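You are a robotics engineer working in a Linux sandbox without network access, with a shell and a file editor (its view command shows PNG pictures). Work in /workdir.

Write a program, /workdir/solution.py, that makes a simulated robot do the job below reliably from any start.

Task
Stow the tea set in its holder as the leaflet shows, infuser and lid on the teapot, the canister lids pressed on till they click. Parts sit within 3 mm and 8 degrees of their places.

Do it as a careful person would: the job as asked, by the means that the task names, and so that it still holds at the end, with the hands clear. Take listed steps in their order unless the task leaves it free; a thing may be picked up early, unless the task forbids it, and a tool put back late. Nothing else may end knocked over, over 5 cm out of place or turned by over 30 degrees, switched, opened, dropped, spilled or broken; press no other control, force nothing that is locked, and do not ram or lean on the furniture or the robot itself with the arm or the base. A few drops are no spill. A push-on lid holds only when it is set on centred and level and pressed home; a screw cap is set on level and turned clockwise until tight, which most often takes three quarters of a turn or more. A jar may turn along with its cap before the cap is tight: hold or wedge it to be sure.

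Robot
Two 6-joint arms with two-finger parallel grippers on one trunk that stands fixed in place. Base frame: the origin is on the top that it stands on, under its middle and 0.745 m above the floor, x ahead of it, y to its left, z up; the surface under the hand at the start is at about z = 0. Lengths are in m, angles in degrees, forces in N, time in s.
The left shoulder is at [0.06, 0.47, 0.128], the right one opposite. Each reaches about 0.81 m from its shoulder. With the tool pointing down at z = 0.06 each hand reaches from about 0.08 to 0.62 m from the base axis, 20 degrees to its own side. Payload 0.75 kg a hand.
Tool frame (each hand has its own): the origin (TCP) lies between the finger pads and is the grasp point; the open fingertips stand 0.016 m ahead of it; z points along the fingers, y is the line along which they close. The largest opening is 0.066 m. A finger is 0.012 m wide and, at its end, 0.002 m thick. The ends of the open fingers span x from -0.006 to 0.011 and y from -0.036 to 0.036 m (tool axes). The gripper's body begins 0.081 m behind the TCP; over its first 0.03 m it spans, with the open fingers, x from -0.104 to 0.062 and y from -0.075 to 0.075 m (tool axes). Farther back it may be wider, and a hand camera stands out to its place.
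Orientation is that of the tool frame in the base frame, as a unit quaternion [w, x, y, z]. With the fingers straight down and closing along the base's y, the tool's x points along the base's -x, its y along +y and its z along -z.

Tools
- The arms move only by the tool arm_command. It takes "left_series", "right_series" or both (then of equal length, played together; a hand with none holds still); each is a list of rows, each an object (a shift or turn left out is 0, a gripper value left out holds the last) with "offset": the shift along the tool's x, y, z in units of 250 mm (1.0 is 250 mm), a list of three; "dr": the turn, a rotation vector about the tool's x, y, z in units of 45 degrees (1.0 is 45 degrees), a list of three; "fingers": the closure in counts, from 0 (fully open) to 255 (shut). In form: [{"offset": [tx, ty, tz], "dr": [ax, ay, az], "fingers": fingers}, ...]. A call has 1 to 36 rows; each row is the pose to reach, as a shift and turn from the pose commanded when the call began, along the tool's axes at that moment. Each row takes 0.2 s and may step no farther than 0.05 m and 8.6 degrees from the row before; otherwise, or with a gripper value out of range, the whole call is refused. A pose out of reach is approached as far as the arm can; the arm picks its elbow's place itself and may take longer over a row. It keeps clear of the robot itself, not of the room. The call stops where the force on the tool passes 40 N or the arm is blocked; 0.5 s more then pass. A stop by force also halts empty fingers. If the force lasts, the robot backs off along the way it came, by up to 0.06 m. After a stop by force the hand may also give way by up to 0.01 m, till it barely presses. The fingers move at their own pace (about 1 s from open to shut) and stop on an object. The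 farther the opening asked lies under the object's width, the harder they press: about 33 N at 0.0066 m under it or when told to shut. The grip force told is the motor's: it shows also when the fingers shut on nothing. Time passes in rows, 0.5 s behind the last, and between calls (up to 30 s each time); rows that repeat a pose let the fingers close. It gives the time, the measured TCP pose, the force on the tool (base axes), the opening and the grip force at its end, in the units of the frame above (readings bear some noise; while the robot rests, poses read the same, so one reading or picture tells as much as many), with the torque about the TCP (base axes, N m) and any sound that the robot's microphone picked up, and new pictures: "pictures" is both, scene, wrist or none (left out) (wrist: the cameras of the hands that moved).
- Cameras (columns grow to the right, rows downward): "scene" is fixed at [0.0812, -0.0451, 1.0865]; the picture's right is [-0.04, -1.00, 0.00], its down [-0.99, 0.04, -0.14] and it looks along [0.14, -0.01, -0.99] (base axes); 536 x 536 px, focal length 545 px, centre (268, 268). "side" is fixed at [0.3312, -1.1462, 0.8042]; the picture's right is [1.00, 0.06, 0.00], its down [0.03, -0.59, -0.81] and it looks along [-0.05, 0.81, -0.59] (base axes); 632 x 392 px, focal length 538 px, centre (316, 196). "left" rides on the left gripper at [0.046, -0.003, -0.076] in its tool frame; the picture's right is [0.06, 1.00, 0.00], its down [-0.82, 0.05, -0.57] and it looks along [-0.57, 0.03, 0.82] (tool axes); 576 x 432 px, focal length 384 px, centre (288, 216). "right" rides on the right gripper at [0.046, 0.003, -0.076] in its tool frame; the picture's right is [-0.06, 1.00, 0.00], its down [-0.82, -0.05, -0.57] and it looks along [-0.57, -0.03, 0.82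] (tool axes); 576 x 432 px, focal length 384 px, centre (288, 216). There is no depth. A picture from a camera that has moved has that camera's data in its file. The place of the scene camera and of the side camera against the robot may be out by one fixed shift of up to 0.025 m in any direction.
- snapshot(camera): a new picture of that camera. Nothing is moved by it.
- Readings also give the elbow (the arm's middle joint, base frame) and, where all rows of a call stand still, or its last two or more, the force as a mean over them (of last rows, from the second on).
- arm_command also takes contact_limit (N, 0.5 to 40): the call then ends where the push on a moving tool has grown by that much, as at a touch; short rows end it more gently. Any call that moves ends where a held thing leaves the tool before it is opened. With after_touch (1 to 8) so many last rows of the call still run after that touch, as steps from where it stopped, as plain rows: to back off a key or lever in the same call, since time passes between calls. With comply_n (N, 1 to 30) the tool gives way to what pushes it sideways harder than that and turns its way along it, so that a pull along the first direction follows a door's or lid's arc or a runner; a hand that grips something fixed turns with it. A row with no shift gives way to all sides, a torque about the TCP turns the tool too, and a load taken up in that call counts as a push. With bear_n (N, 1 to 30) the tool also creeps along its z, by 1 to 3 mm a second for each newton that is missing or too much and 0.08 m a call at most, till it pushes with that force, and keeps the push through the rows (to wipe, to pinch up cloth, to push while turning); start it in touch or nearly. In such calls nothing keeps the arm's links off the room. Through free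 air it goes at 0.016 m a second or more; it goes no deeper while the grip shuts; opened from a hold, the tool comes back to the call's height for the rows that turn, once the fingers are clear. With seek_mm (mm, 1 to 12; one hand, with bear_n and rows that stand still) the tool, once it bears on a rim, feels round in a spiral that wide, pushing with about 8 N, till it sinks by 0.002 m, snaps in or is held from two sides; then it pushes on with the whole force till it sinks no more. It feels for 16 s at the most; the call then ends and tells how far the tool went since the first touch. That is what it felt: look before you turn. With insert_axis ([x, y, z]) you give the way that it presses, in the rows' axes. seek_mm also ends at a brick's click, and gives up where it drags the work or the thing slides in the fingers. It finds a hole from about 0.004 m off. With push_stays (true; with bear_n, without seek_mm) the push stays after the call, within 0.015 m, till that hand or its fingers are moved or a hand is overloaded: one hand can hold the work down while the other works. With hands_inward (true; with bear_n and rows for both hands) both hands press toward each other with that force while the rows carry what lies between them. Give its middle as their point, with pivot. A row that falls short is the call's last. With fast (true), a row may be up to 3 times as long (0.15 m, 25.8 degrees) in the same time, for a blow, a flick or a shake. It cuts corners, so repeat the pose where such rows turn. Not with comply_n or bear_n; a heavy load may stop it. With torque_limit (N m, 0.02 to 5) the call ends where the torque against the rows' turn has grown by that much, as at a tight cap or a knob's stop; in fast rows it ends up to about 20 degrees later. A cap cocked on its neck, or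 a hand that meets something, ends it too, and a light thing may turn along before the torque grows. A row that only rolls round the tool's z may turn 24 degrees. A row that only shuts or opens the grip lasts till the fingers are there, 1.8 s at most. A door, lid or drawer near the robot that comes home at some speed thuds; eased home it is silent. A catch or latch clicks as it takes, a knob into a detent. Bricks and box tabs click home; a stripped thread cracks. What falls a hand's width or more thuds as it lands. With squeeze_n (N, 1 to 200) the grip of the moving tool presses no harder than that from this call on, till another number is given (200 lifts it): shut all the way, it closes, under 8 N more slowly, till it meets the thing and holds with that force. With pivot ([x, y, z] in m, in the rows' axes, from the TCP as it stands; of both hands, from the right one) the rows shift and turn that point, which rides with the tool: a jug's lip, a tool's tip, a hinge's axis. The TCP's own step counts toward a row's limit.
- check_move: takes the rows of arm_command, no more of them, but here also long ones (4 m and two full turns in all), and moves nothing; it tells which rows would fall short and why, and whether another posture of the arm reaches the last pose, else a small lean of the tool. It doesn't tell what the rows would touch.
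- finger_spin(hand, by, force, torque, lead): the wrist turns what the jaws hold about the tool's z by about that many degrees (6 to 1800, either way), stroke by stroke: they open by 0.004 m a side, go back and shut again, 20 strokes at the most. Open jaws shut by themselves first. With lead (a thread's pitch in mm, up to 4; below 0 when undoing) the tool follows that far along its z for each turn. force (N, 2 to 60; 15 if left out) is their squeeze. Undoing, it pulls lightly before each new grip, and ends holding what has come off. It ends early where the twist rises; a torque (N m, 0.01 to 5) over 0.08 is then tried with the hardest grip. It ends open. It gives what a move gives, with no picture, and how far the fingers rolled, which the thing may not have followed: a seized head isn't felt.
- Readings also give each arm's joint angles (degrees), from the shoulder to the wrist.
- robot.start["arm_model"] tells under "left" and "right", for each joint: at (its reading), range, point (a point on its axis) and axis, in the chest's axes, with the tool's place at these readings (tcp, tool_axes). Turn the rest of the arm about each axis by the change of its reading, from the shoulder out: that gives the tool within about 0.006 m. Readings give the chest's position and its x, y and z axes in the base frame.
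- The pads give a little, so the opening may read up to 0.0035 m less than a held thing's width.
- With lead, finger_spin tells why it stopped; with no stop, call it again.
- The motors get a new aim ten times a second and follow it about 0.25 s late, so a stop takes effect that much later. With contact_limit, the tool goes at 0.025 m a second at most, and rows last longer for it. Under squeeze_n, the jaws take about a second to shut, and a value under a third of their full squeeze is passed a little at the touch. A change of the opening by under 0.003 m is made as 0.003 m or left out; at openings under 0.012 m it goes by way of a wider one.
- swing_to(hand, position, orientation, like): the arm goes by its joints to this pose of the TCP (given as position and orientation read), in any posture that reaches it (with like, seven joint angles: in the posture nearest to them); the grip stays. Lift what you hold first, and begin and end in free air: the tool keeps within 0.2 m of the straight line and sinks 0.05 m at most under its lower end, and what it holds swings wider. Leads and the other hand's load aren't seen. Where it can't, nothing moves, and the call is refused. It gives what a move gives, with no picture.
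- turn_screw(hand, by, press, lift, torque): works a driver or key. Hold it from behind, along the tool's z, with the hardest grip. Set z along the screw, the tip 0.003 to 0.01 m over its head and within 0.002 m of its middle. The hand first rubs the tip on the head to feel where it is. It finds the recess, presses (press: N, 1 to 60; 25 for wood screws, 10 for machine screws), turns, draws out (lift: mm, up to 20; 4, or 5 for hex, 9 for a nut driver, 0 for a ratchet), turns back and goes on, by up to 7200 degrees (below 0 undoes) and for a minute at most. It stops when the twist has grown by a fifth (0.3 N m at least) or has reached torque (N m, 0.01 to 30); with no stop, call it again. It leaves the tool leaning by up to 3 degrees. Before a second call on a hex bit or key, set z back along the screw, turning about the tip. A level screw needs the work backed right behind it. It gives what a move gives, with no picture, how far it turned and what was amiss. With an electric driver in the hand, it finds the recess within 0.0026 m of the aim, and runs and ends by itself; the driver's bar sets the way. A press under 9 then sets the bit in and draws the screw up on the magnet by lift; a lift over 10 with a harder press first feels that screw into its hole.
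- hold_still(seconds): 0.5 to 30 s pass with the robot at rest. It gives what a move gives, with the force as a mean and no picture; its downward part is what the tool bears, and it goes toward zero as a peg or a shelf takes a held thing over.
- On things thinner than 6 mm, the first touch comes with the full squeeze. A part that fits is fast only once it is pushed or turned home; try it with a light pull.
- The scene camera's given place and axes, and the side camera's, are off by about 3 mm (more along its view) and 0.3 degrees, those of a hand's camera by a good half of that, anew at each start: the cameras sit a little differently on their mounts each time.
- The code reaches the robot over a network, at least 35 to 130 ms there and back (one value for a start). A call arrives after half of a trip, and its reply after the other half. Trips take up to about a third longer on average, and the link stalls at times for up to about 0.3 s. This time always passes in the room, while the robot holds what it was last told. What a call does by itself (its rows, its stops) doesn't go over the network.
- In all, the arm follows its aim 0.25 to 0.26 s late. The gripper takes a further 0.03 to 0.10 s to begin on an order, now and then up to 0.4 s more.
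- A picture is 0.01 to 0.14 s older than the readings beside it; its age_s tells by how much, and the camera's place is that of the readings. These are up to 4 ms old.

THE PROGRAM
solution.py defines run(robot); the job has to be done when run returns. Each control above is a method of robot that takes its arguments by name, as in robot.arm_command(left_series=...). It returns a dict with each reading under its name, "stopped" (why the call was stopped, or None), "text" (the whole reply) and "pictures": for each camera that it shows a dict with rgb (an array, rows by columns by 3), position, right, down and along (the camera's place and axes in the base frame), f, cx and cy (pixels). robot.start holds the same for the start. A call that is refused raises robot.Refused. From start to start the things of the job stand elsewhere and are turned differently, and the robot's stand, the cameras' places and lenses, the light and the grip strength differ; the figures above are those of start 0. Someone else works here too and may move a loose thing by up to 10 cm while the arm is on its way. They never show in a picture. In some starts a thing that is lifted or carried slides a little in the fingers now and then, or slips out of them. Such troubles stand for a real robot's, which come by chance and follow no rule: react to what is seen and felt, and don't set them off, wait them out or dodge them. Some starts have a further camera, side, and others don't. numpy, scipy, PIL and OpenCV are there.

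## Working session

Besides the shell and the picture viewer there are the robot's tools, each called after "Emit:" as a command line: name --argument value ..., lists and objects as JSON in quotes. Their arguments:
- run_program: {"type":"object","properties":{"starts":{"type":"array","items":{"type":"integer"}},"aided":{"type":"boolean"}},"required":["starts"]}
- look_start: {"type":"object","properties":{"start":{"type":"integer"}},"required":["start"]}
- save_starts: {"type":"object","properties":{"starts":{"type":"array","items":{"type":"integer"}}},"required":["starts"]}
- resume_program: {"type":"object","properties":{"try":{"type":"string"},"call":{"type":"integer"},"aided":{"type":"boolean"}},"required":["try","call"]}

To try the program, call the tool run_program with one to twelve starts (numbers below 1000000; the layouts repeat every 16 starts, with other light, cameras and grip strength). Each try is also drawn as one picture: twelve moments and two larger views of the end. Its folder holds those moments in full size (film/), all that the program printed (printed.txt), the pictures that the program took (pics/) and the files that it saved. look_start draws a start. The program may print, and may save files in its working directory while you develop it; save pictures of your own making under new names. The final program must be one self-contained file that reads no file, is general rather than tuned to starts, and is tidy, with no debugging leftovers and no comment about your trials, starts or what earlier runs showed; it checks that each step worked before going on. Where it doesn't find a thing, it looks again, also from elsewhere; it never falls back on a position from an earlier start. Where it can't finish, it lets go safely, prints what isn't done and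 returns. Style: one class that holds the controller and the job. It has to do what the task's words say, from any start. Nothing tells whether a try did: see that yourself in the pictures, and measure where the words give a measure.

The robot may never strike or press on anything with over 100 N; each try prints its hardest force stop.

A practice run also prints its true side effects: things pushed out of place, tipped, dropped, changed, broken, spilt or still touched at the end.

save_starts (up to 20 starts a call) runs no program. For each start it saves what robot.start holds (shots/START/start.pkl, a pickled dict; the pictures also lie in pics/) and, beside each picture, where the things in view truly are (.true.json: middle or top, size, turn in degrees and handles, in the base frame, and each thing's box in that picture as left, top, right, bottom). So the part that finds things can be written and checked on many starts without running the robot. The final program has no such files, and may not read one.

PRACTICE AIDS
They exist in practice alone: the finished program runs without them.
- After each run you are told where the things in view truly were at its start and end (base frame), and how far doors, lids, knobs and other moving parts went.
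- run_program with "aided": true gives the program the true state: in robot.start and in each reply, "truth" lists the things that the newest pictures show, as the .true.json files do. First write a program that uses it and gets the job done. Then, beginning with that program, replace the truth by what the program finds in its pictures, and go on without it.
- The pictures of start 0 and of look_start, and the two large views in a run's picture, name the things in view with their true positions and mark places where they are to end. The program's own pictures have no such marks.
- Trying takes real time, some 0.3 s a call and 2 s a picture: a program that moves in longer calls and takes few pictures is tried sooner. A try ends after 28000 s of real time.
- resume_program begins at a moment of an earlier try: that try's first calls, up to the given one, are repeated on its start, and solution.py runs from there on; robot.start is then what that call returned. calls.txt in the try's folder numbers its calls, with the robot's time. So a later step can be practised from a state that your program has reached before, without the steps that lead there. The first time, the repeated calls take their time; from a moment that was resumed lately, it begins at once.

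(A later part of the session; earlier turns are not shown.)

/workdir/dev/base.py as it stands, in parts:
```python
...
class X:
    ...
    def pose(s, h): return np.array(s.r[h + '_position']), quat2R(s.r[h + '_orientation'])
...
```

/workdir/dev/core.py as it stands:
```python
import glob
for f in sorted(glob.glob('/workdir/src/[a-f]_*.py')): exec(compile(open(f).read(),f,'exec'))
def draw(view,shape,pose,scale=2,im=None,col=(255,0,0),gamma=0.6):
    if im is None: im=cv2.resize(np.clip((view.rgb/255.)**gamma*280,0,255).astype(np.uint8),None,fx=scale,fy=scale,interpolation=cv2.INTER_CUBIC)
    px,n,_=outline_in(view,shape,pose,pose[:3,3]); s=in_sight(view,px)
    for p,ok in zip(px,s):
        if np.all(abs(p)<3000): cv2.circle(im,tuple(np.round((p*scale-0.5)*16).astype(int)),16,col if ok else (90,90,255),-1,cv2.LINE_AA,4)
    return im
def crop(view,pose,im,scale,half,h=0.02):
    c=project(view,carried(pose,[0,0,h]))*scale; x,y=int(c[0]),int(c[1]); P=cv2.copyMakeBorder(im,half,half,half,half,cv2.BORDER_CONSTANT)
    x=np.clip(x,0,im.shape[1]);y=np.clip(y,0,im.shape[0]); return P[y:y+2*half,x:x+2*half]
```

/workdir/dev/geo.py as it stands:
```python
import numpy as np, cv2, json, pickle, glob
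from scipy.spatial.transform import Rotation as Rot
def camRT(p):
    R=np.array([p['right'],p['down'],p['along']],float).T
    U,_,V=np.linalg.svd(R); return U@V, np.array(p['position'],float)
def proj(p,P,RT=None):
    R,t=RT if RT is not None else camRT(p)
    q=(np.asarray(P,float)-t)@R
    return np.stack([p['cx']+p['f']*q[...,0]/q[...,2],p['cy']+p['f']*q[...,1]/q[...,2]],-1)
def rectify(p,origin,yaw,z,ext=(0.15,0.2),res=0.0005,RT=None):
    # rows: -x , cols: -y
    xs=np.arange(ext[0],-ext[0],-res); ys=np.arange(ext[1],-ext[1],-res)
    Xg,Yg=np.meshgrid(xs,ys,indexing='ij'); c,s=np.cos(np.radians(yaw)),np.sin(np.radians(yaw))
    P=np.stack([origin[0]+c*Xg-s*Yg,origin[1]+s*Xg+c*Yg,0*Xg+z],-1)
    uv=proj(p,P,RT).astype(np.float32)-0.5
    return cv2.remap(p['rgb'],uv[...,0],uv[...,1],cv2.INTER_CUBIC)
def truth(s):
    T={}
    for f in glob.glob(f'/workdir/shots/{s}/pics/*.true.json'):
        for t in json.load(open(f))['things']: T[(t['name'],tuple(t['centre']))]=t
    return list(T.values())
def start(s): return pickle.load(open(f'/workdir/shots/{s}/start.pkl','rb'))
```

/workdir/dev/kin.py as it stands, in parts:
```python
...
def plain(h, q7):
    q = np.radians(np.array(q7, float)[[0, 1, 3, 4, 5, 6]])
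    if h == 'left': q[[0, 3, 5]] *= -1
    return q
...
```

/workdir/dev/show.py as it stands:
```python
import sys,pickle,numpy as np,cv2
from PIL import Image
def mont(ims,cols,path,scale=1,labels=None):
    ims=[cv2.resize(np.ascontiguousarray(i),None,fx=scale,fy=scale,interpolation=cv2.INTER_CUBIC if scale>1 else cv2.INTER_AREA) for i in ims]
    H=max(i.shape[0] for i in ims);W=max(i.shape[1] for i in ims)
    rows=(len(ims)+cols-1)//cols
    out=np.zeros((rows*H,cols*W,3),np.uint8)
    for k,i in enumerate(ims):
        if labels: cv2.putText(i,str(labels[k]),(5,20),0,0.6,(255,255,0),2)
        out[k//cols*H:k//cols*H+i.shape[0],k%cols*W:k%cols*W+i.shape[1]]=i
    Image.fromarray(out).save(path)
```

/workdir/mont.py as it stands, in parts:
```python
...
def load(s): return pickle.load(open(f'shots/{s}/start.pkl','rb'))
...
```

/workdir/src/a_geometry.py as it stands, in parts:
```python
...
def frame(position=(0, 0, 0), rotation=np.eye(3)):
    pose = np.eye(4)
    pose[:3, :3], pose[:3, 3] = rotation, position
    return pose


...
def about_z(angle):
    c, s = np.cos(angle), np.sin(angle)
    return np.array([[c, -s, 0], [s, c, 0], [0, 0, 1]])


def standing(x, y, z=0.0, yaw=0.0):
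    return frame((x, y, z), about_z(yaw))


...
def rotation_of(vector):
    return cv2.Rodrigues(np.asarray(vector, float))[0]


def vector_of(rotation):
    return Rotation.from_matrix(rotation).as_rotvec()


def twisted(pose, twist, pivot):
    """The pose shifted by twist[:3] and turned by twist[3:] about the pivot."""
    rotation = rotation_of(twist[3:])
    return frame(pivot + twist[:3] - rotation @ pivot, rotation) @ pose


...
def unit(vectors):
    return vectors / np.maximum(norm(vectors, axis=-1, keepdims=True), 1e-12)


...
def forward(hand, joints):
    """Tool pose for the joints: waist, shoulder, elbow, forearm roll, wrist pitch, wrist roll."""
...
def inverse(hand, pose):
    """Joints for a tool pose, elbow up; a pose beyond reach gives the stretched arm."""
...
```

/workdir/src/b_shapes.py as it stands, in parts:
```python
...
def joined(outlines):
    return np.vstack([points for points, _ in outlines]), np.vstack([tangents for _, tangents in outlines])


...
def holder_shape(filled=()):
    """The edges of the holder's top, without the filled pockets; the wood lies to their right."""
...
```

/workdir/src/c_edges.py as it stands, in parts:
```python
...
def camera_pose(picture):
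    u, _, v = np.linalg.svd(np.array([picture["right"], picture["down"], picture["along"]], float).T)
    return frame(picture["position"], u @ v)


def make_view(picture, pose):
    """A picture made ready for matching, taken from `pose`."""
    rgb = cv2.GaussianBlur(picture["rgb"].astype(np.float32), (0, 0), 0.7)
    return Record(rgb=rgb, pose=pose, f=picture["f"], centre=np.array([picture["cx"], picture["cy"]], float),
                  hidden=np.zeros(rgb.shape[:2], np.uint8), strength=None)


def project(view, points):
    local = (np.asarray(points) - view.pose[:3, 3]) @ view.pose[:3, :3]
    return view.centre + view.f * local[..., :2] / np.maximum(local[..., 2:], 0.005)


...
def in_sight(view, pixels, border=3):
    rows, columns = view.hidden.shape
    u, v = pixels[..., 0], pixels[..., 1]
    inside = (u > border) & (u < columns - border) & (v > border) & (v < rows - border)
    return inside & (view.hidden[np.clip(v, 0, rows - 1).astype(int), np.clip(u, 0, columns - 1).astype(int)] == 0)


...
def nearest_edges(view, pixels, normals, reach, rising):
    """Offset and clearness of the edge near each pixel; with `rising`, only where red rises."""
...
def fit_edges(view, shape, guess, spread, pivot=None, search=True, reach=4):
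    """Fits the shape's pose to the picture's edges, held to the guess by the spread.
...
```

```bash
cd /workdir/dev; cat > refine.py <<'E'
from core import *
import pickle
np.set_printoptions(linewidth=200,suppress=True,precision=2)
def tool_of(r,h): q=r[h+'_orientation']; return frame(r[h+'_position'],Rotation.from_quat([*q[1:],q[0]]).as_matrix())
def refine(x,sig,pix,views,reaches=(8,6,4,3,3,2,2),rising=False):
    """pix(x,k,ctx)->(pixels,normals,ctx) ; fixed point count for given ctx"""
    x=np.array(x,float); x0=x.copy(); sig=np.array(sig,float)
    for reach in reaches:
        A=[];b=[];w=[]
        for k,v in enumerate(views):
            p,n,ctx=pix(x,k,None); s=in_sight(v,p)
            if s.sum()<3: continue
            off,cl=nearest_edges(v,p[s],n[s],reach,rising)
            J=np.zeros((s.sum(),len(x)))
            for j in range(len(x)):
                if ctx is not None and 'used' in ctx and j not in ctx['used']: continue
                d=np.zeros(len(x)); d[j]=1e-3*sig[j]; J[:,j]=((pix(x+d,k,ctx)[0]-p)[s]*n[s]).sum(1)/1e-3
            A.append(J);b.append(off);w.append(cl)
        A=np.vstack(A);b=np.concatenate(b);w=np.concatenate(w); st=np.zeros(len(x))
        for sc in (.6,.4,.3):
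            W=w/(1+((b-A@st)/(sc*reach))**2)**2
            st=np.linalg.solve((A.T*W)@A*0.5+np.eye(len(x)),0.5*(A.T*W)@b-(x-x0)/sig)
        x=x+st*sig
    r=b-A@st
    print('support',np.mean(w*(abs(r)<1)).round(2),'rms',np.sqrt((W*r*r).sum()/W.sum()).round(2))
    return x
E
cat > fing.py <<'E'
from refine import *
from geo import start
from show import mont
L=pickle.load(open('/workdir/runs/005_start8/log.pkl','rb'))
print(L[21][2]['pictures']['left']['right'],L[21][2]['pictures']['left']['position'])
print(np.array([(inv(tool_of(r,'left'))@camera_pose(r['pictures']['left']))[:3,3]*1e3 for t,c,r in L if 'left' in r.get('pictures',{})]).T)
V=[];W=[]
for i in (21,17,18,19):
    r=L[i][2]; p=r['pictures']['left']; V.append(make_view(p,inv(tool_of(r,'left'))@camera_pose(p))); W.append(r['left_grip_width'])
def lines(x,w):
    P1=np.array([x[0],x[1],x[2]]);P2=np.array([x[3],x[4],x[5]]);B=np.array([x[6],x[7],-35]);C0=np.array([x[8],x[9],14]);C=np.array([x[10],x[11],-5])
    out=[]
    for sg in (1,-1):
        for a,b,n in ((P1,P2,6),(P2,B,24),(C0,C,12)):
            t=(np.arange(n)+.5)/n; P=(a+np.outer(t,b-a)+[0,w/2*1e3,0])*[1,sg,1]*MM; out.append((P,np.tile(unit((b-a)*[1,sg,1]),(n,1))))
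    return joined(out)
def pix(x,k,ctx):
    P,T=lines(x,W[k]); P=twisted(np.eye(4),np.r_[0,x[12]*MM,0,x[13]*DEG,0,x[14]*DEG],V[k].pose[:3,3])[:3]@np.c_[P,np.ones(len(P))].T; P=P.T
    p=project(V[k],P); a=unit(project(V[k],P+1e-4*T)-p); return p,np.c_[-a[:,1],a[:,0]],None
# initial from clicks
def tri(obs,z,sg):
    def res(y): 
        o=[]
        for v,s,a,b in obs:
            P=np.array([y[0],s*(y[1]+W[v]*500)+4.11,z])*MM; p=project(V[v],P)*1.6; a=np.array(a,float);b=np.array(b,float); d=unit(b-a); o.append(d[0]*(p-a)[1]-d[1]*(p-a)[0])
        return o
    o=least_squares(res,[0,1]); print(o.x,o.fun); return o.x
B=tri([(0,-1,(277,255),(107,690)),(0,1,(675,275),(828,690)),(3,-1,(421,267),(335,690)),(3,1,(537,269),(615,690))],-35,1)
co=[(0,-1,(263,197),(0,252)),(0,1,(698,221),(920,289)),(3,-1,(413,205),(125,304)),(3,1,(553,213),(895,350))]
C0=tri(co,14,1);C=tri(co,-5,1)
x=refine(np.r_[8.28,.35,16,-1.49,.16,15.64,B,C0,C,4.11,0,0],[2]*13+[.2,.2],pix,V,reaches=(3,3,2,2)); print(x)
ims=[]
for k,v in enumerate(V):
    im=np.clip((v.rgb/255.)**0.5*300,0,255).astype(np.uint8).copy()
    for p in pix(x,k,None)[0]: cv2.circle(im,tuple(np.round(p-.5).astype(int)),1,(255,0,0),-1)
    ims.append(im)
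mont(ims,2,'/workdir/v/a.png')
out=[]
for s in range(16):
    st=start(s)
    for h in HANDS:
        p=st['pictures'][h]; v=make_view(p,inv(tool_of(st,h))@camera_pose(p)); e=lines(x,st[h+'_grip_width'])
        f=fit_edges(v,Record(outline=lambda eye:e,rising=False),np.eye(4),[3*MM]*3+[.2*DEG]*3,pivot=v.pose[:3,3],reach=5)
        T=inv(f.pose)@v.pose; out.append(np.r_[T[:3,3]*1e3,(T[:3,3]-v.pose[:3,3])*1e3,vector_of(f.pose[:3,:3])/DEG,f.support])
out=np.array(out); print(out[0::2],out[0::2].mean(0),out[1::2],out[1::2].mean(0),sep='\n')
E
python fing.py | cut -c1-260
```

```text
[ 0.51  0.86 -0.  ] [0.28 0.35 0.31]
[[ 45.22  47.07  46.37  45.58  46.57  47.02  45.93  46.3   45.75  46.93  47.52  45.95  45.9   45.84  45.85  45.79  45.95  45.04  47.23  46.2   45.99  45.37  47.  ]
 [ -1.85  -1.45  -1.27  -1.49  -1.28  -1.31  -1.81  -1.4   -1.21  -1.35  -1.81  -1.56  -1.64  -1.61  -1.68  -1.68  -1.48  -2.38  -1.55  -1.45  -1.42  -2.04  -1.41]
 [-75.71 -75.74 -75.61 -75.61 -75.54 -75.57 -75.74 -75.47 -75.26 -75.46 -75.87 -75.77 -75.77 -75.67 -75.59 -75.59 -75.26 -75.4  -75.39 -75.15 -75.64 -75.09 -75.64]]
[-18.71   4.72] [ 2.12  1.54 -0.72 -0.02]
[8.22 3.94] [0.84 0.52 0.09 0.44]
[12.15 11.85] [ 0.25  0.21 -0.04  0.01]
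support 0.99 rms 0.22
[  8.28   0.1   16.05  -1.64   0.05  16.02 -20.04   5.17   8.29   4.2   12.18  12.13   4.2    0.05  -0.05]
[[ 44.15  -1.94 -74.92  -1.49   0.07   0.83  -0.02   0.04   0.11   0.91]
 [ 45.88  -2.67 -78.69   0.85   0.72  -3.04  -0.03  -0.01   0.17   0.98]
 [ 44.5   -1.69 -75.33  -0.83   1.5    0.21   0.03   0.05   0.08   0.94]
 [ 45.97  -2.67 -76.45   0.85  -0.24  -1.04   0.06   0.05   0.04   0.96]
 [ 47.94  -3.14 -77.2   -0.02  -0.25  -1.73   0.1   -0.01  -0.09   0.97]
 [ 46.24  -5.46 -76.17   0.12  -1.16  -0.47   0.04  -0.03   0.04   0.91]
 [ 48.51  -3.23 -78.8    1.32  -0.31  -3.1    0.03   0.02   0.05   0.95]
 [ 48.85  -4.49 -77.69   2.65  -2.48  -1.91   0.06  -0.03  -0.08   0.99]
 [ 45.85  -5.95 -75.73   0.62  -4.1   -0.02   0.06   0.03   0.02   0.99]
 [ 44.33  -2.75 -75.64  -1.91  -0.9   -0.03   0.01   0.02   0.05   0.9 ]
 [ 47.25  -3.2  -74.84   0.61  -1.15   0.95  -0.02  -0.     0.16   0.98]
 [ 43.93  -0.99 -74.    -3.51   1.17   1.79  -0.01   0.02   0.15   0.92]
 [ 47.69  -4.36 -76.63   1.81  -0.77  -0.88   0.15  -0.02  -0.05   0.95]
 [ 46.79  -1.22 -78.9    1.33   1.67  -3.6    0.11   0.03   0.06   0.98]
 [ 48.79  -2.88 -79.03   2.86   0.86  -2.98   0.11  -0.     0.05   0.95]
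 [ 46.39  -2.27 -75.85  -0.19   1.55  -0.52   0.15   0.03  -0.04   0.97]]
[ 46.44  -3.06 -76.62   0.32  -0.24  -0.97   0.05   0.01   0.04   0.95]
[[ 45.7    3.42 -75.54  -0.8    0.33  -0.46  -0.11   0.03  -0.02   0.93]
 [ 46.11   2.05 -77.52  -0.07  -1.07  -2.32  -0.02   0.02  -0.15   0.97]
 [ 44.19   1.14 -76.84  -1.93  -1.61  -1.34  -0.     0.09  -0.05   0.99]
 [ 44.63   2.11 -74.52  -1.61  -1.27   0.38  -0.11  -0.    -0.05   0.99]
 [ 47.1    2.44 -76.24   0.65   0.04  -1.46   0.04  -0.06  -0.12   0.99]
 [ 46.86   5.19 -75.11   0.76   2.19  -0.21   0.12   0.02  -0.18   0.96]
 [ 47.57   3.47 -80.43   1.13   0.75  -5.53   0.04   0.07  -0.03   0.96]
 [ 46.92   0.54 -76.77   0.61  -2.31  -1.78  -0.18  -0.     0.12   0.95]
 [ 48.77   2.9  -77.49   2.16  -0.05  -2.71  -0.02  -0.01  -0.07   0.93]
 [ 46.66   3.26 -76.     0.22   0.28  -0.9    0.02   0.09  -0.01   0.99]
 [ 45.05   1.54 -76.98  -1.87  -0.96  -1.89  -0.03   0.01  -0.09   0.99]
 [ 46.77   3.27 -78.86   0.04   0.26  -3.54   0.05   0.05  -0.01   0.97]
 [ 43.94   3.46 -72.04  -2.37   0.52   3.25   0.05   0.    -0.02   0.94]
 [ 47.56   3.44 -76.94   1.46   0.65  -1.94  -0.04   0.    -0.14   0.99]
 [ 45.02   2.89 -75.32  -1.38   0.26  -0.23  -0.05   0.08  -0.07   0.96]
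 [ 43.12   3.34 -74.22  -3.17   0.52   0.99   0.04   0.02  -0.15   0.99]]
[ 46.     2.78 -76.3   -0.39  -0.09  -1.23  -0.01   0.03  -0.06   0.97]
```

View /workdir/v/a.png

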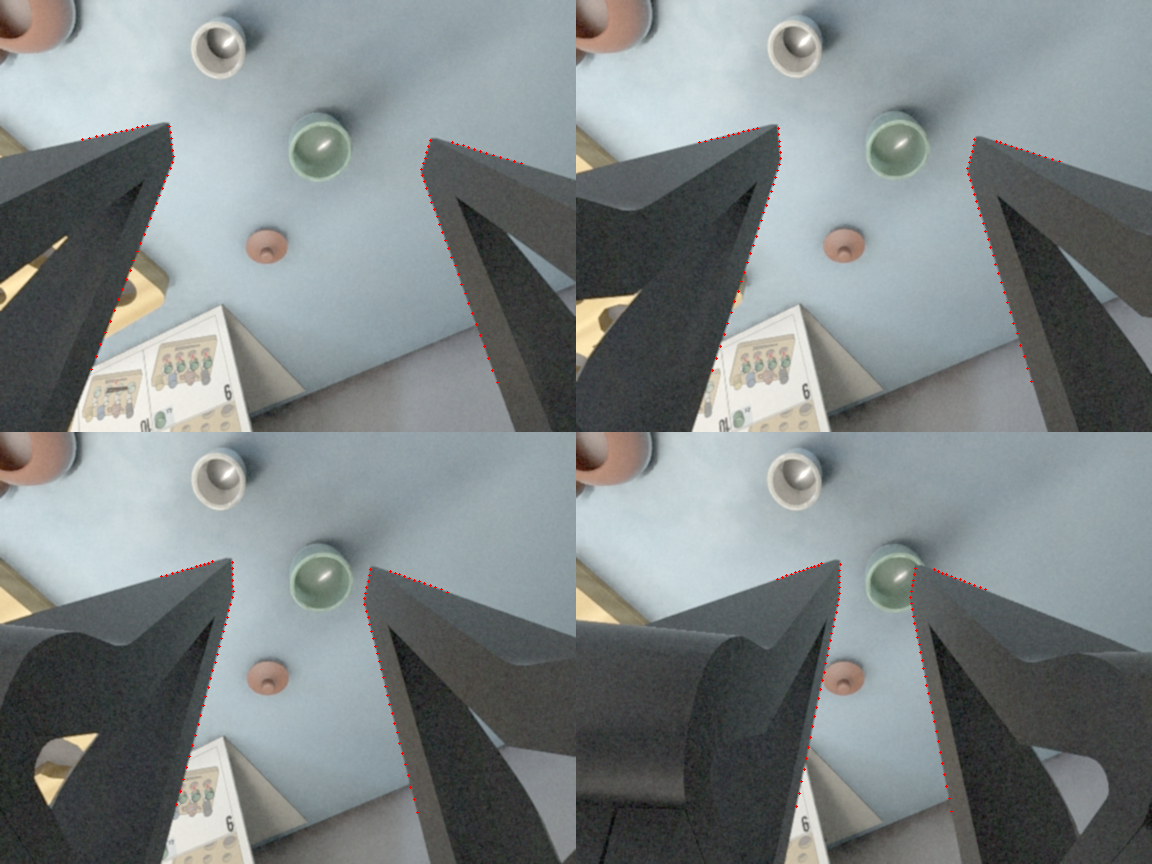

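```bash
cd /workdir/dev; cat > /tmp/b.py <<'E'
import sys; sys.path.insert(0,'/workdir/dev')
from refine import *
from kin import plain
np.set_printoptions(precision=2)
for run in ('005_start8','003_start5'):
  L=pickle.load(open(f'/workdir/runs/{run}/log.pkl','rb'))
  for h in HANDS:
    o=[]
    for t,c,r in L:
        if h in r.get('pictures',{}) and h+'_position' in r:
            p=r['pictures'][h]; C=camera_pose(p); T=inv(tool_of(r,h))@C; q=plain(h,r[h+'_joint angles']); F=inv(forward(h,q))@C
            if not o: R0=T[:3,:3]
            o.append(np.r_[T[:3,3]*1e3,vector_of(T[:3,:3]@R0.T)/DEG,F[:3,3]*1e3,vector_of(F[:3,:3]@R0.T)/DEG,q/DEG,r[h+'_grip_width']*1e3])
    print(run,h); print(np.array(o)[:12])
print({k:v for k,v in p.items() if k!='rgb'}); print(list(p['right']),list(p['position']))
E
python /tmp/b.py | cut -c1-200
```

```text
005_start8 left
[[ 45.22  -1.85 -75.71   0.     0.     0.    45.73  -1.74 -75.47  -0.01  -0.05  -0.11  -0.3   -3.7   99.4    0.1   85.5   -0.2   66.  ]
 [ 47.07  -1.45 -75.74   0.12  -0.11  -0.04  47.56  -1.62 -75.6    0.14  -0.18  -0.14 -50.    10.3   92.6  -11.8   64.2   41.1   66.  ]
 [ 46.37  -1.27 -75.61   0.02  -0.03   0.05  46.83  -1.43 -75.72   0.1   -0.09  -0.03 -80.1    2.4   97.3   13.9   66.7  -43.7   66.  ]
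 [ 45.58  -1.49 -75.61   0.01  -0.11  -0.07  45.79  -1.52 -75.41  -0.12  -0.05  -0.   -66.9   30.4   66.    -4.    87.6  -53.1   66.  ]
 [ 46.57  -1.28 -75.54   0.12  -0.11  -0.04  46.89  -1.59 -75.35   0.07  -0.04  -0.08 -76.3   32.3   59.2    0.9   86.9  -16.8   66.  ]
 [ 47.02  -1.31 -75.57   0.12  -0.06  -0.05  47.32  -1.7  -75.73   0.06  -0.18  -0.   -56.1   17.6   78.3   -0.8   82.9   20.3   66.  ]
 [ 45.93  -1.81 -75.74   0.09  -0.02  -0.07  46.22  -1.96 -76.2    0.04  -0.1   -0.02 -57.8   41.2   46.2   -2.3   98.3  -29.3   66.  ]
 [ 46.3   -1.4  -75.47   0.1   -0.11  -0.06  46.57  -1.43 -76.02   0.12  -0.07  -0.03 -76.4   37.4   58.5    5.2   76.4  -28.5   66.  ]
 [ 45.75  -1.21 -75.26   0.11  -0.03   0.04  46.3   -1.28 -75.29   0.04  -0.01  -0.06 -76.4   34.6   58.6    1.3   87.4  -41.2   66.  ]
 [ 46.93  -1.35 -75.46   0.05  -0.09  -0.04  47.33  -1.12 -75.7    0.11  -0.21  -0.1  -70.2   25.6   69.    -0.    85.2    3.6   66.  ]
 [ 47.52  -1.81 -75.87   0.17  -0.17  -0.    47.61  -2.18 -75.43   0.18  -0.19  -0.02 -67.1   27.4   64.    -0.4   89.2   33.8   66.  ]
 [ 45.95  -1.56 -75.77   0.04   0.01   0.03  46.46  -1.67 -75.73   0.07  -0.12  -0.08 -29.4  -11.6  101.7   -0.1   90.7    5.4   49.9 ]]
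005_start8 right
[[ 46.61   2.96 -74.78   0.     0.     0.    47.06   2.54 -74.68  -0.07   0.     0.11  24.2  -12.9   87.8    0.   106.1   24.2   66.  ]]
003_start5 left
[[ 46.12  -4.3  -75.69   0.     0.     0.    46.16  -4.06 -75.51  -0.     0.05  -0.1    0.2   -3.9   93.5   -0.    91.5    0.3   66.  ]
 [ 45.02  -3.24 -75.94  -0.05   0.05  -0.02  45.63  -2.77 -76.39  -0.07  -0.09  -0.05 -56.7   33.9   60.2   -1.1  100.8   -5.1   66.  ]
 [ 45.61  -1.89 -75.3   -0.04  -0.03  -0.    45.47  -2.55 -75.47  -0.02  -0.1   -0.09 -50.7   36.9   60.5  -17.7   68.5   50.4   66.  ]
 [ 45.61  -2.45 -75.23  -0.03  -0.03  -0.07  46.15  -2.66 -75.44  -0.01  -0.01  -0.17 -47.8   17.7   83.5  -11.2   65.2   36.6   66.  ]
 [ 45.86  -1.95 -75.19  -0.    -0.07   0.03  45.86  -2.61 -75.69  -0.07  -0.06  -0.06 -56.4   36.5   48.   -12.7   85.    46.1   66.  ]
 [ 45.32  -3.64 -75.62  -0.07   0.04  -0.09  45.77  -3.31 -76.34   0.    -0.06  -0.03 -50.9   39.5   54.9   -4.    92.8  -34.3   66.  ]
 [ 45.56  -3.42 -75.64  -0.02   0.05   0.01  45.68  -3.05 -75.38  -0.08   0.03  -0.12 -66.5   12.1   82.4    2.4   84.4  -46.3   66.  ]
 [ 45.25  -2.34 -75.5    0.07  -0.04  -0.04  45.41  -2.34 -75.61  -0.05  -0.06  -0.13 -68.4   33.6   48.    -1.2   91.5    9.4   66.  ]
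 [ 45.29  -3.5  -75.33  -0.1    0.01  -0.14  46.01  -2.94 -75.33  -0.07  -0.03  -0.04 -75.5   13.8   81.2   14.5   72.9  -47.5   66.  ]
 [ 45.7   -3.81 -75.53  -0.03   0.09  -0.    45.91  -3.74 -76.02  -0.03  -0.01  -0.11 -62.5   43.1   48.4   -4.1   92.6  -57.5   66.  ]
 [ 45.13  -3.2  -75.76  -0.04  -0.01  -0.06  45.28  -2.86 -76.03  -0.01  -0.06  -0.07 -71.3   49.2   31.4    1.1   98.1  -20.3   66.  ]
 [ 45.31  -2.53 -75.71  -0.06  -0.03  -0.02  45.69  -2.48 -75.93  -0.05  -0.15  -0.13 -52.9   26.1   65.8   -0.5   87.3   16.3   66.  ]]
003_start5 right
[[ 46.1    3.   -74.9    0.     0.     0.    46.72   2.73 -74.68  -0.06  -0.05   0.1   28.1  -15.8  104.4    0.    92.5   28.    66.  ]
 [ 46.33   2.45 -75.06  -0.05   0.09  -0.01  46.77   2.77 -75.26  -0.06  -0.07   0.08  53.9    3.8  100.6    0.1   75.2    0.2   66.  ]
 [ 45.93   2.93 -75.34  -0.14  -0.     0.05  46.66   2.86 -75.2   -0.01  -0.07   0.02  51.3    6.6   95.3   -0.4   78.7   30.1   66.  ]
 [ 46.41   3.03 -75.29  -0.     0.06  -0.04  46.65   2.81 -75.59  -0.09  -0.02   0.13  64.6   26.6   57.3    0.2   97.6   59.3   66.  ]
 [ 46.56   2.65 -74.97  -0.01  -0.06   0.09  46.6    2.55 -74.86  -0.04  -0.02   0.1   52.9    5.9   92.     1.6   86.7   27.3   66.  ]
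 [ 46.4    2.65 -74.83  -0.03  -0.01   0.13  46.61   2.43 -75.56  -0.05  -0.11   0.17  54.1   29.9   70.3   -0.3   75.9    1.1   66.  ]
 [ 46.21   2.6  -75.07  -0.1    0.02   0.03  46.59   2.66 -75.08  -0.09  -0.02   0.16  50.4   16.4   92.9   -2.1   75.5  -31.4   66.  ]
 [ 46.46   2.8  -75.32  -0.09  -0.08  -0.03  46.23   2.58 -75.29   0.01  -0.08   0.14  57.8    0.4  108.3  -17.9   65.5   70.3   66.  ]
 [ 46.33   2.49 -75.24  -0.05   0.09   0.11  46.67   2.44 -75.63  -0.11  -0.08   0.15  53.4   33.6   61.2    0.    84.7   -4.8   66.  ]
 [ 46.29   2.67 -75.05  -0.     0.02   0.    46.63   2.1  -75.02   0.01  -0.     0.12  51.3    6.5  105.4   -3.3   66.8   50.5   66.  ]
 [ 45.85   2.75 -75.21  -0.07   0.1    0.07  46.29   2.71 -75.16  -0.05  -0.08   0.01  49.7   25.9   58.1    0.5  100.3   11.4   66.  ]
 [ 46.05   2.87 -75.08  -0.1    0.01   0.01  46.44   2.72 -75.08  -0.08  -0.05   0.1   37.3   28.2   71.3   -2.6   87.   -23.7   66.  ]]
{'position': array([ 0.29, -0.19,  0.25]), 'right': array([-0.91,  0.41,  0.01]), 'down': array([0.31, 0.69, 0.65]), 'along': array([ 0.26,  0.6 , -0.76]), 'f': 384.0, 'cx': 288.0, 'cy': 216.0, 'age_s
[np.float64(-0.9142), np.float64(0.4051), np.float64(0.0126)] [np.float64(0.2918), np.float64(-0.1875), np.float64(0.2473)]
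```

```bash
cd /workdir/dev; cat > errm3.py <<'E'
from refine import *
from kin import plain
g,D=pickle.load(open('/workdir/v/hold.pkl','rb'))
print(len(D),set(d['s'] for d in D))
ST={}
for s in (0,5,7):
    L=pickle.load(open(f'/workdir/runs/003_start{s}/log.pkl','rb')); H=[(c,r) for t,c,r in L if t=='hold']; ST[s]=L[0][2]
    for d,(c,r) in zip([d for d in D if d['s']==s],H): d['qc']=inverse(d['hand'],frame(*c[d['hand']]))
D=[d for d in D if d['s'] in ST]
def sag(h,q):
    a=np.sin(q[1]+ELBOW_BEND);b=np.sin(q[1]+q[2]); tz=forward(h,q)[:3,2]@about_z(q[0])[:,0]
    return DEG*np.array([0,0.7*a+0.75*b,0.55*b,0,0.8*tz,0])
FR=DEG*np.array([.25,.65,.55,.28,.15,.45])
def loads(h,q):
    # gravity moments about each joint of a point mass at the hand's middle
    def f(q): T=forward(h,q); return (T@[0.01,0,-0.11,1])[2]
    return -np.array([(f(q+1e-6*e)-f(q))/1e-6 for e in np.eye(6)])
for d in D:
    h=d['hand']; d['T']=frame(d['Rh']@d['RT'][1]+d['th'],d['Rh']@d['RT'][0]); d['q']=inverse(h,tool_of(d['r'],h))
    d['e']=np.clip((d['qc']+sag(h,d['q'])-d['q'])/FR,-1.5,1.5); d['g']=loads(h,d['q'])
    d['M']=inv(tool_of(ST[d['s']],h))@camera_pose(ST[d['s']]['pictures'][h])
def pred(d,x):
    h=d['hand'];q=d['q']+DEG*(x[:6]+x[18:24]*d['g']/[1,.4,.3,.09,.09,.01]+x[24:30]*np.clip(d['e']*2,-1,1)+x[30:36]*np.sin(d['q']-[0,0,1.5,0,1.5,0])+x[36:42]*np.cos(d['q']-[0,0,1.5,0,1.5,0]))
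    return twisted(forward(h,q),np.r_[x[6:9]*MM,x[9:12]*DEG],SHOULDER[h])@d['M']@frame(x[12:15]*MM,rotation_of(x[15:18]*DEG))
Z=[1e-3]
base=[3]*6+[10]*3+[.01,.01,.1]+[2.5]*3+[.25]*3
for name,sig in (('plain',base+Z*24),('tilt',base[:9]+[1,1,.1]+base[12:]+Z*24),('grav',base+[.7]*6+Z*18),('play',base+Z*6+[.15]*6+Z*12),('gain',base+Z*12+[1]*6+Z*6),('ecc',base+Z*12+[1]*12),('play+grav',base+[.7]*6+[.15]*6+Z*12),('play+gain',base+Z*6+[.15]*6+[1]*6+Z*6),('play+tilt',base[:9]+[1,1,.1]+base[12:]+Z*6+[.15]*6+Z*12),('all',base[:9]+[.3,.3,.1]+base[12:]+[.5]*6+[.15]*6+[1]*12)):
  sig=np.array(sig); E=[];LOO=[];X=[]
  for s in (0,5,7):
    for h in HANDS:
        U=[d for d in D if d['s']==s and d['hand']==h and len(d['idx'])>170]
        def res(x):
            o=[]
            for d in U:
                T=pred(d,x); tcp=inv(d['M'])[:,3]; o.append(np.r_[((T-d['T'])@tcp)[:3]*1e3/0.4,vector_of(T[:3,:3]@d['T'][:3,:3].T)/DEG/0.08])
            return np.r_[np.concatenate(o),x/sig]
        o=least_squares(res,np.zeros(42),x_scale=sig); r=o.fun[:-42].reshape(-1,6); Hh=o.jac@np.linalg.solve(o.jac.T@o.jac,o.jac.T)
        for k in range(len(U)): LOO.append(np.linalg.solve(np.eye(6)-Hh[6*k:6*k+6,6*k:6*k+6],r[k])*[.4,.4,.4,.08,.08,.08])
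        X.append(o.x)
  print(name,'LOO rms',np.sqrt((np.array(LOO)**2).mean(0)))
  if name in('all','play+gain','play+grav'): print(np.array(X)[:,sig>.02])
E
python errm3.py | cut -c1-260
```

```text
96 {0, 5, 7}
plain LOO rms [0.87 0.94 0.96 0.17 0.13 0.22]
tilt LOO rms [0.72 0.95 0.74 0.15 0.12 0.2 ]
grav LOO rms [0.86 0.97 0.99 0.16 0.12 0.22]
play LOO rms [0.83 0.8  0.99 0.17 0.13 0.16]
gain LOO rms [0.66 0.96 0.91 0.15 0.12 0.21]
ecc LOO rms [0.65 0.95 0.95 0.17 0.13 0.23]
play+grav LOO rms [0.84 0.79 1.03 0.17 0.13 0.16]
[[ 0.4   0.15 -0.89 -1.7  -0.7  -0.49 -2.55  3.35  0.89  0.   -0.18  0.84  2.02  0.08 -0.   -0.   -0.   -0.03  0.68  0.42  0.13 -0.18 -0.11 -0.12 -0.13  0.01 -0.06 -0.17]
 [-0.94 -0.02 -1.74  4.04  0.79  0.82  0.19 -5.67 -3.45 -0.    0.55  0.45  0.67  0.1   0.01  0.01  0.   -0.13  0.33  1.07  0.7  -1.06 -0.1   0.01  0.04 -0.02  0.04 -0.24]
 [ 0.19 -0.19 -0.01 -2.36  2.41  0.68 11.83  5.16 -1.89  0.   -1.01  0.45 -1.1   0.12 -0.12 -0.07 -0.   -0.08 -0.45 -0.07 -0.04  0.16 -0.04 -0.06 -0.09 -0.02  0.02 -0.06]
 [-1.17  0.04 -0.39  2.39 -1.8   0.43 -8.59  0.13 -0.18 -0.    1.98 -0.9  -0.34 -0.01  0.16  0.09 -0.   -0.09  0.36  0.35  0.03 -0.05 -0.   -0.   -0.02  0.01  0.02 -0.11]
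 [-0.75  0.18  0.42  3.47  1.43 -0.95  2.33 -3.74  2.1  -0.   -2.96 -3.21 -0.58  0.12  0.34  0.26 -0.    0.21 -0.47  1.17  0.79 -0.07 -0.07 -0.06 -0.04 -0.06  0.08 -0.21]
 [ 1.19  0.03  0.62 -3.29  1.77 -1.38  5.36  2.27  0.59  0.   -2.44 -1.78  1.56  0.06 -0.17 -0.11  0.    0.15 -0.98  0.63 -0.09 -0.83  0.03  0.07  0.16 -0.04 -0.01 -0.18]]
play+gain LOO rms [0.72 0.87 0.94 0.16 0.13 0.18]
[[ 0.06  0.12 -0.02 -1.69 -0.86 -0.52 -2.22  2.87  0.25  0.   -0.09  1.4   1.08  0.05 -0.01 -0.01 -0.09 -0.11 -0.1   0.01 -0.05 -0.15 -0.38 -0.32 -0.37 -0.34 -0.23 -0.07]
 [ 0.15  0.15 -1.09  4.07  0.29  0.78  0.48 -5.31 -2.17  0.    0.61  0.73 -0.35 -0.02  0.    0.   -0.08  0.01  0.05 -0.01  0.04 -0.18 -1.27 -0.74 -0.65 -1.27 -0.7  -0.32]
 [-0.19 -0.23 -0.52 -2.36  2.44  0.66 11.71  5.93 -1.14 -0.   -1.12  0.21 -0.93  0.14 -0.12 -0.07 -0.03 -0.09 -0.15 -0.02  0.01 -0.06 -0.42  0.3   0.48  0.06  0.18 -0.  ]
 [-1.3  -0.18  0.24  2.39 -1.89  0.46 -7.87  0.88 -0.61 -0.    1.9  -0.64 -0.65 -0.05  0.16  0.1  -0.01  0.01 -0.    0.01  0.03 -0.09  0.2  -0.26 -0.29 -0.24 -0.23 -0.03]
 [-0.69  0.25  0.34  3.44  1.3  -0.94  2.62 -4.78  2.03 -0.   -2.67 -2.84 -0.51 -0.06  0.33  0.25 -0.06 -0.04 -0.   -0.03  0.09 -0.23  0.04 -0.26 -0.53 -1.45 -0.65  0.02]
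 [ 2.15  0.44 -0.48 -3.3   1.55 -1.27  6.19  2.52 -0.71  0.   -2.49 -1.08 -0.5   0.08 -0.19 -0.12  0.02  0.06  0.14 -0.11  0.   -0.15 -1.05 -0.43 -0.69 -0.17 -0.13 -0.26]]
play+tilt LOO rms [0.67 0.74 0.77 0.15 0.13 0.14]
all LOO rms [0.59 0.78 0.58 0.16 0.12 0.17]
[[ 0.69  0.44 -0.62 -0.98 -0.8  -0.69 -3.35  2.46  0.44 -0.16  0.24  0.    0.02  1.38  1.18  0.07  0.05  0.03 -0.    0.2   0.44  0.52  0.14 -0.02 -0.07 -0.1  -0.11  0.01 -0.03 -0.15  0.12 -0.57
  -0.35 -0.04 -0.11 -0.07 -0.37 -0.45  0.13 -0.5  -0.08  0.21]
 [-1.43 -0.56 -0.36  2.9  -0.76  1.2  -1.67 -3.61  0.28  0.45  0.96 -0.    0.52  0.24  0.32 -0.01 -0.15 -0.1   0.   -0.15 -0.02  0.21 -0.44  0.02 -0.04 -0.03 -0.03 -0.03  0.02 -0.15  0.19 -0.51
  -0.79 -0.94 -0.93 -0.24  0.81  0.73 -0.41  0.3   0.65 -0.33]
 [ 0.22 -0.05 -0.55 -1.3   2.25  0.71 10.37  3.84 -1.93 -0.01  0.81  0.   -1.07  0.22 -1.15  0.07 -0.01  0.01  0.   -0.21 -0.06 -0.06 -0.08 -0.02  0.01 -0.04 -0.06 -0.01 -0.01 -0.03  0.03 -0.26
  -0.2   0.05 -0.04  0.04 -0.12 -0.35  0.12 -0.5   0.21 -0.07]
 [-0.98  0.34  0.36  1.93 -1.33  0.45 -8.    0.82 -0.38  0.32 -0.19 -0.    1.96 -0.69 -0.43 -0.    0.14  0.08 -0.   -0.04  0.11  0.07 -0.27  0.01 -0.01 -0.01 -0.02  0.01  0.01 -0.08 -0.02 -0.23
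  -0.25 -0.22 -0.19 -0.03 -0.22 -0.14 -0.22  0.42 -0.64  0.04]
 [-1.81  0.16  0.32  3.37  2.18 -1.17  3.75 -3.21  0.49  0.36 -0.56 -0.   -2.8  -2.59 -0.87 -0.05  0.15  0.12 -0.    0.09  0.12 -0.27 -0.44 -0.08 -0.06 -0.06 -0.09 -0.06  0.06 -0.25 -0.88 -0.22
  -0.19 -1.53 -0.69 -0.02  0.73  0.15 -0.45 -0.37 -0.68  0.41]
 [ 0.72 -0.78  1.47 -2.98  1.2  -1.11  6.02  2.73 -0.73 -0.15  0.14  0.   -2.46 -0.94 -1.14  0.06 -0.19 -0.12 -0.   -0.41 -0.28  0.57  0.1   0.04  0.02  0.05  0.1  -0.1   0.04 -0.15  0.14  0.42
  -0.17  0.22 -0.4  -0.28  0.81  1.37 -1.67 -0.36  0.23 -0.22]]
```

```bash
cd /workdir/dev; cat > cal4.py <<'E'
from refine import *
from show import mont
def finger_edges(w):
    out=[]
    for sg in (1,-1):
        for a,b,n in (((8.3,0.1,16),(-1.6,0.1,16),6),((-1.6,.1,16),(-20,5.2,-35),24),((8.3,4.2,14),(12.2,12.1,-5),12)):
            a=np.array(a,float);b=np.array(b,float);t=(np.arange(n)+.5)/n; P=(a+np.outer(t,b-a)+[0,w/2*1e3,0])*[1,sg,1]*MM; out.append((P,np.tile(unit((b-a)*[1,sg,1]),(n,1))))
    return joined(out)
POLY=[np.array([[0,140],[165,100],[185,170],[90,432],[0,432]]),np.array([[576,140],[410,100],[390,170],[485,432],[576,432]])]
def calibrated(run,h,tags=('hold',)):
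    L=pickle.load(open(f'/workdir/runs/{run}/log.pkl','rb')); st=L[0][2]
    t=[t for t in st['truth'] if 'holder' in t['name']][0]; hp=standing(*t['centre'][:2],0,(t['yaw']+90)*DEG); H=holder_shape()
    p=st['pictures'][h]; v=make_view(p,inv(tool_of(st,h))@camera_pose(p)); e=finger_edges(st[h+'_grip_width'])
    f=fit_edges(v,Record(outline=lambda eye:e,rising=False),np.eye(4),[3*MM]*3+[.2*DEG]*3,pivot=v.pose[:3,3],reach=5); M=inv(f.pose)@v.pose
    U=[]
    for tag,c,r in L:
        if tag in tags and h in r.get('pictures',{}):
            T=tool_of(r,h); v=make_view(r['pictures'][h],T@M); cv2.fillPoly(v.hidden,POLY,1)
            f=fit_edges(v,H,hp,[8*MM]*3+[2.5*DEG]*3,T[:3,3],reach=20)
            if f.support>0.8 and f.seen>120: U.append((inverse(h,T),hp@inv(f.pose)@v.pose))
    def pred(q,x): return twisted(forward(h,q+DEG*(x[:6]+x[18:24]*np.sin(q-[0,0,1.5,0,1.5,0]))),np.r_[x[6:9]*MM,x[9:12]*DEG],SHOULDER[h])@M@frame(x[12:15]*MM,rotation_of(x[15:18]*DEG))
    sig=np.array([3]*6+[10]*3+[.7,.7,.1]+[.3]*3+[.25]*3+[.7]*6)
    def res(x):
        o=[]
        for q,C in U:
            T=pred(q,x); o.append(np.r_[((T-C)@inv(M)[:,3])[:3]*1e3/0.5,vector_of(T[:3,:3]@C[:3,:3].T)/DEG/0.1])
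        return np.r_[np.concatenate(o),x/sig]
    o=least_squares(res,np.zeros(24),x_scale=sig); print(run,h,len(U),'chi',np.sqrt((o.fun[:-24]**2).mean()).round(2),o.x[:9])
    out={}
    for i,(tag,c,r) in enumerate(L):
        if h in r.get('pictures',{}) and h+'_position' in r:
            v=make_view(r['pictures'][h],pred(inverse(h,tool_of(r,h)),o.x)); cv2.fillPoly(v.hidden,POLY,1); v.tag=tag; v.truth=r.get('truth'); v.raw=r['pictures'][h]['rgb']; out[i]=v
    return out,st['truth']
if __name__=='__main__':
    A=calibrated('004_start13','left'); B=calibrated('005_start8','left')
    pickle.dump((A,B),open('/workdir/v/cal4.pkl','wb'))
    V,T=A; ims=[]
    for i in range(21,91,3):
        v=V[i]; t=min([t for t in T if t['name']==v.tag],key=lambda t:norm(project(v,t['centre'])-v.centre))
        if 'tongs' in v.tag: continue
        im=np.clip((v.raw/255.)**0.7*300,0,255).astype(np.uint8); half=130 if 'clay' in v.tag else 80
        c=crop(v,frame(t['centre']),im,1,half,0); ims.append(cv2.resize(c,(380,380),interpolation=cv2.INTER_CUBIC))
    mont(ims,4,'/workdir/v/a.png')
E
python cal4.py
```

```text
004_start13 left 8 chi 1.74 [-0.74 -0.35  0.87 -2.12  0.67 -4.12  9.25  3.55  1.04]
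005_start8 left 10 chi 0.58 [-1.39  0.66  0.58  3.13  1.08 -0.72  8.26 -2.43  1.59]
```

View /workdir/v/a.png

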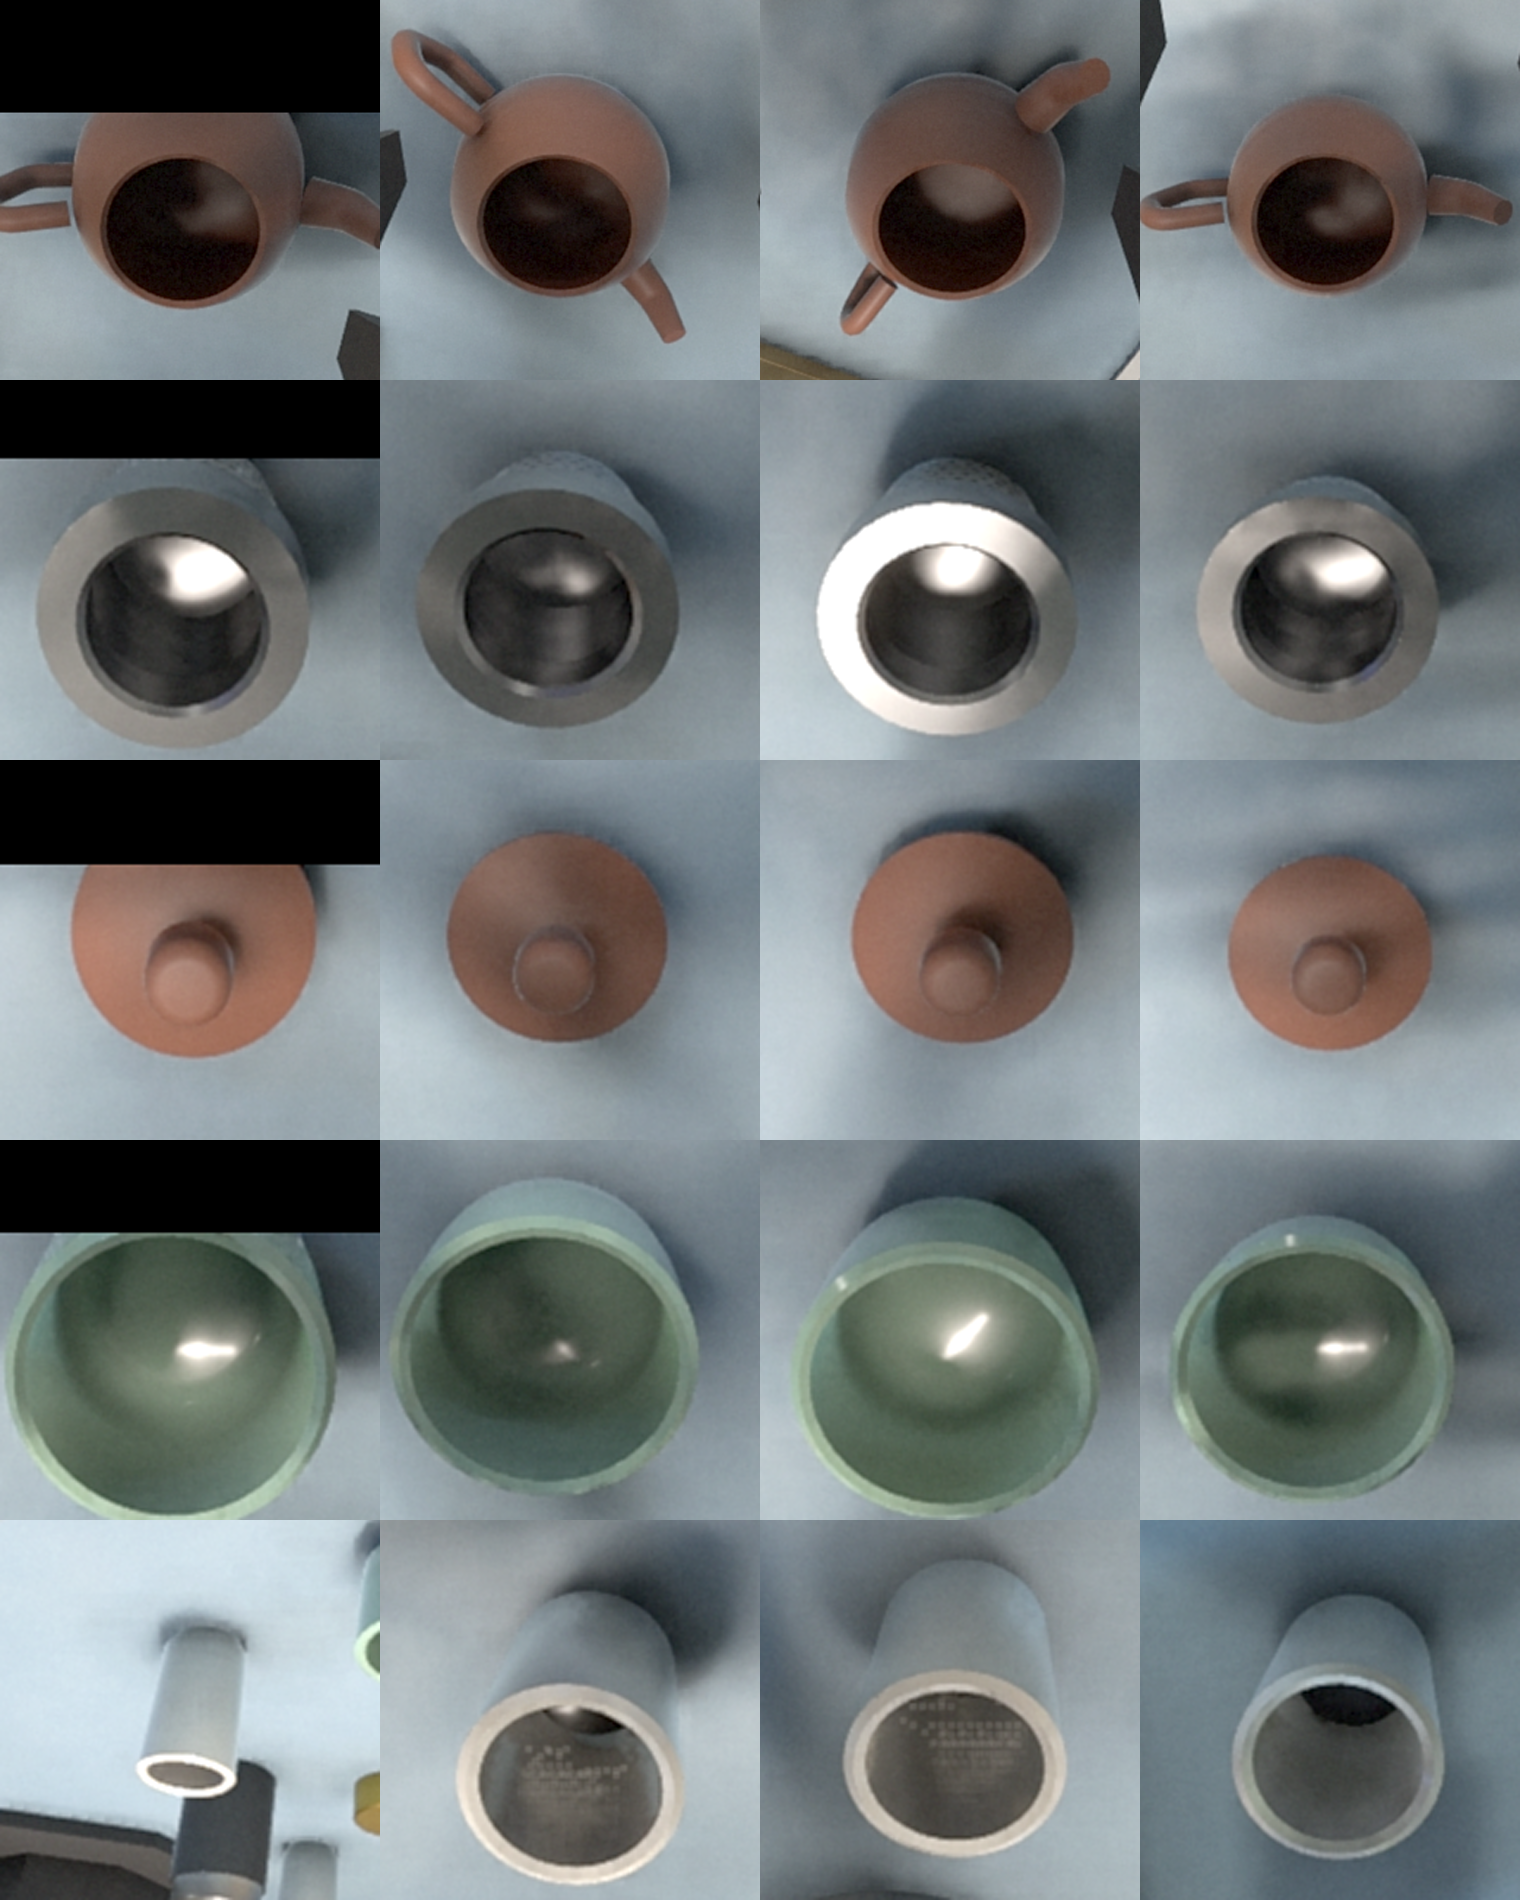

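```bash
cd /workdir/dev; cat > /tmp/b.py <<'E'
import sys; sys.path.insert(0,'/workdir/dev')
from refine import *
from show import mont
L=pickle.load(open('/workdir/runs/002_start0/log.pkl','rb'))
ims=[L[i][2]['pictures']['right']['rgb'] for i in (41,44,47,50,53)]
L=pickle.load(open('/workdir/runs/004_start13/log.pkl','rb'))
ims+=[L[i][2]['pictures']['left']['rgb'] for i in (60,63,66,81)]
mont([np.clip((i/255.)**0.7*300,0,255).astype(np.uint8) for i in ims],3,'/workdir/v/a.png')
E
python /tmp/b.py
```

```text
(no output)
```

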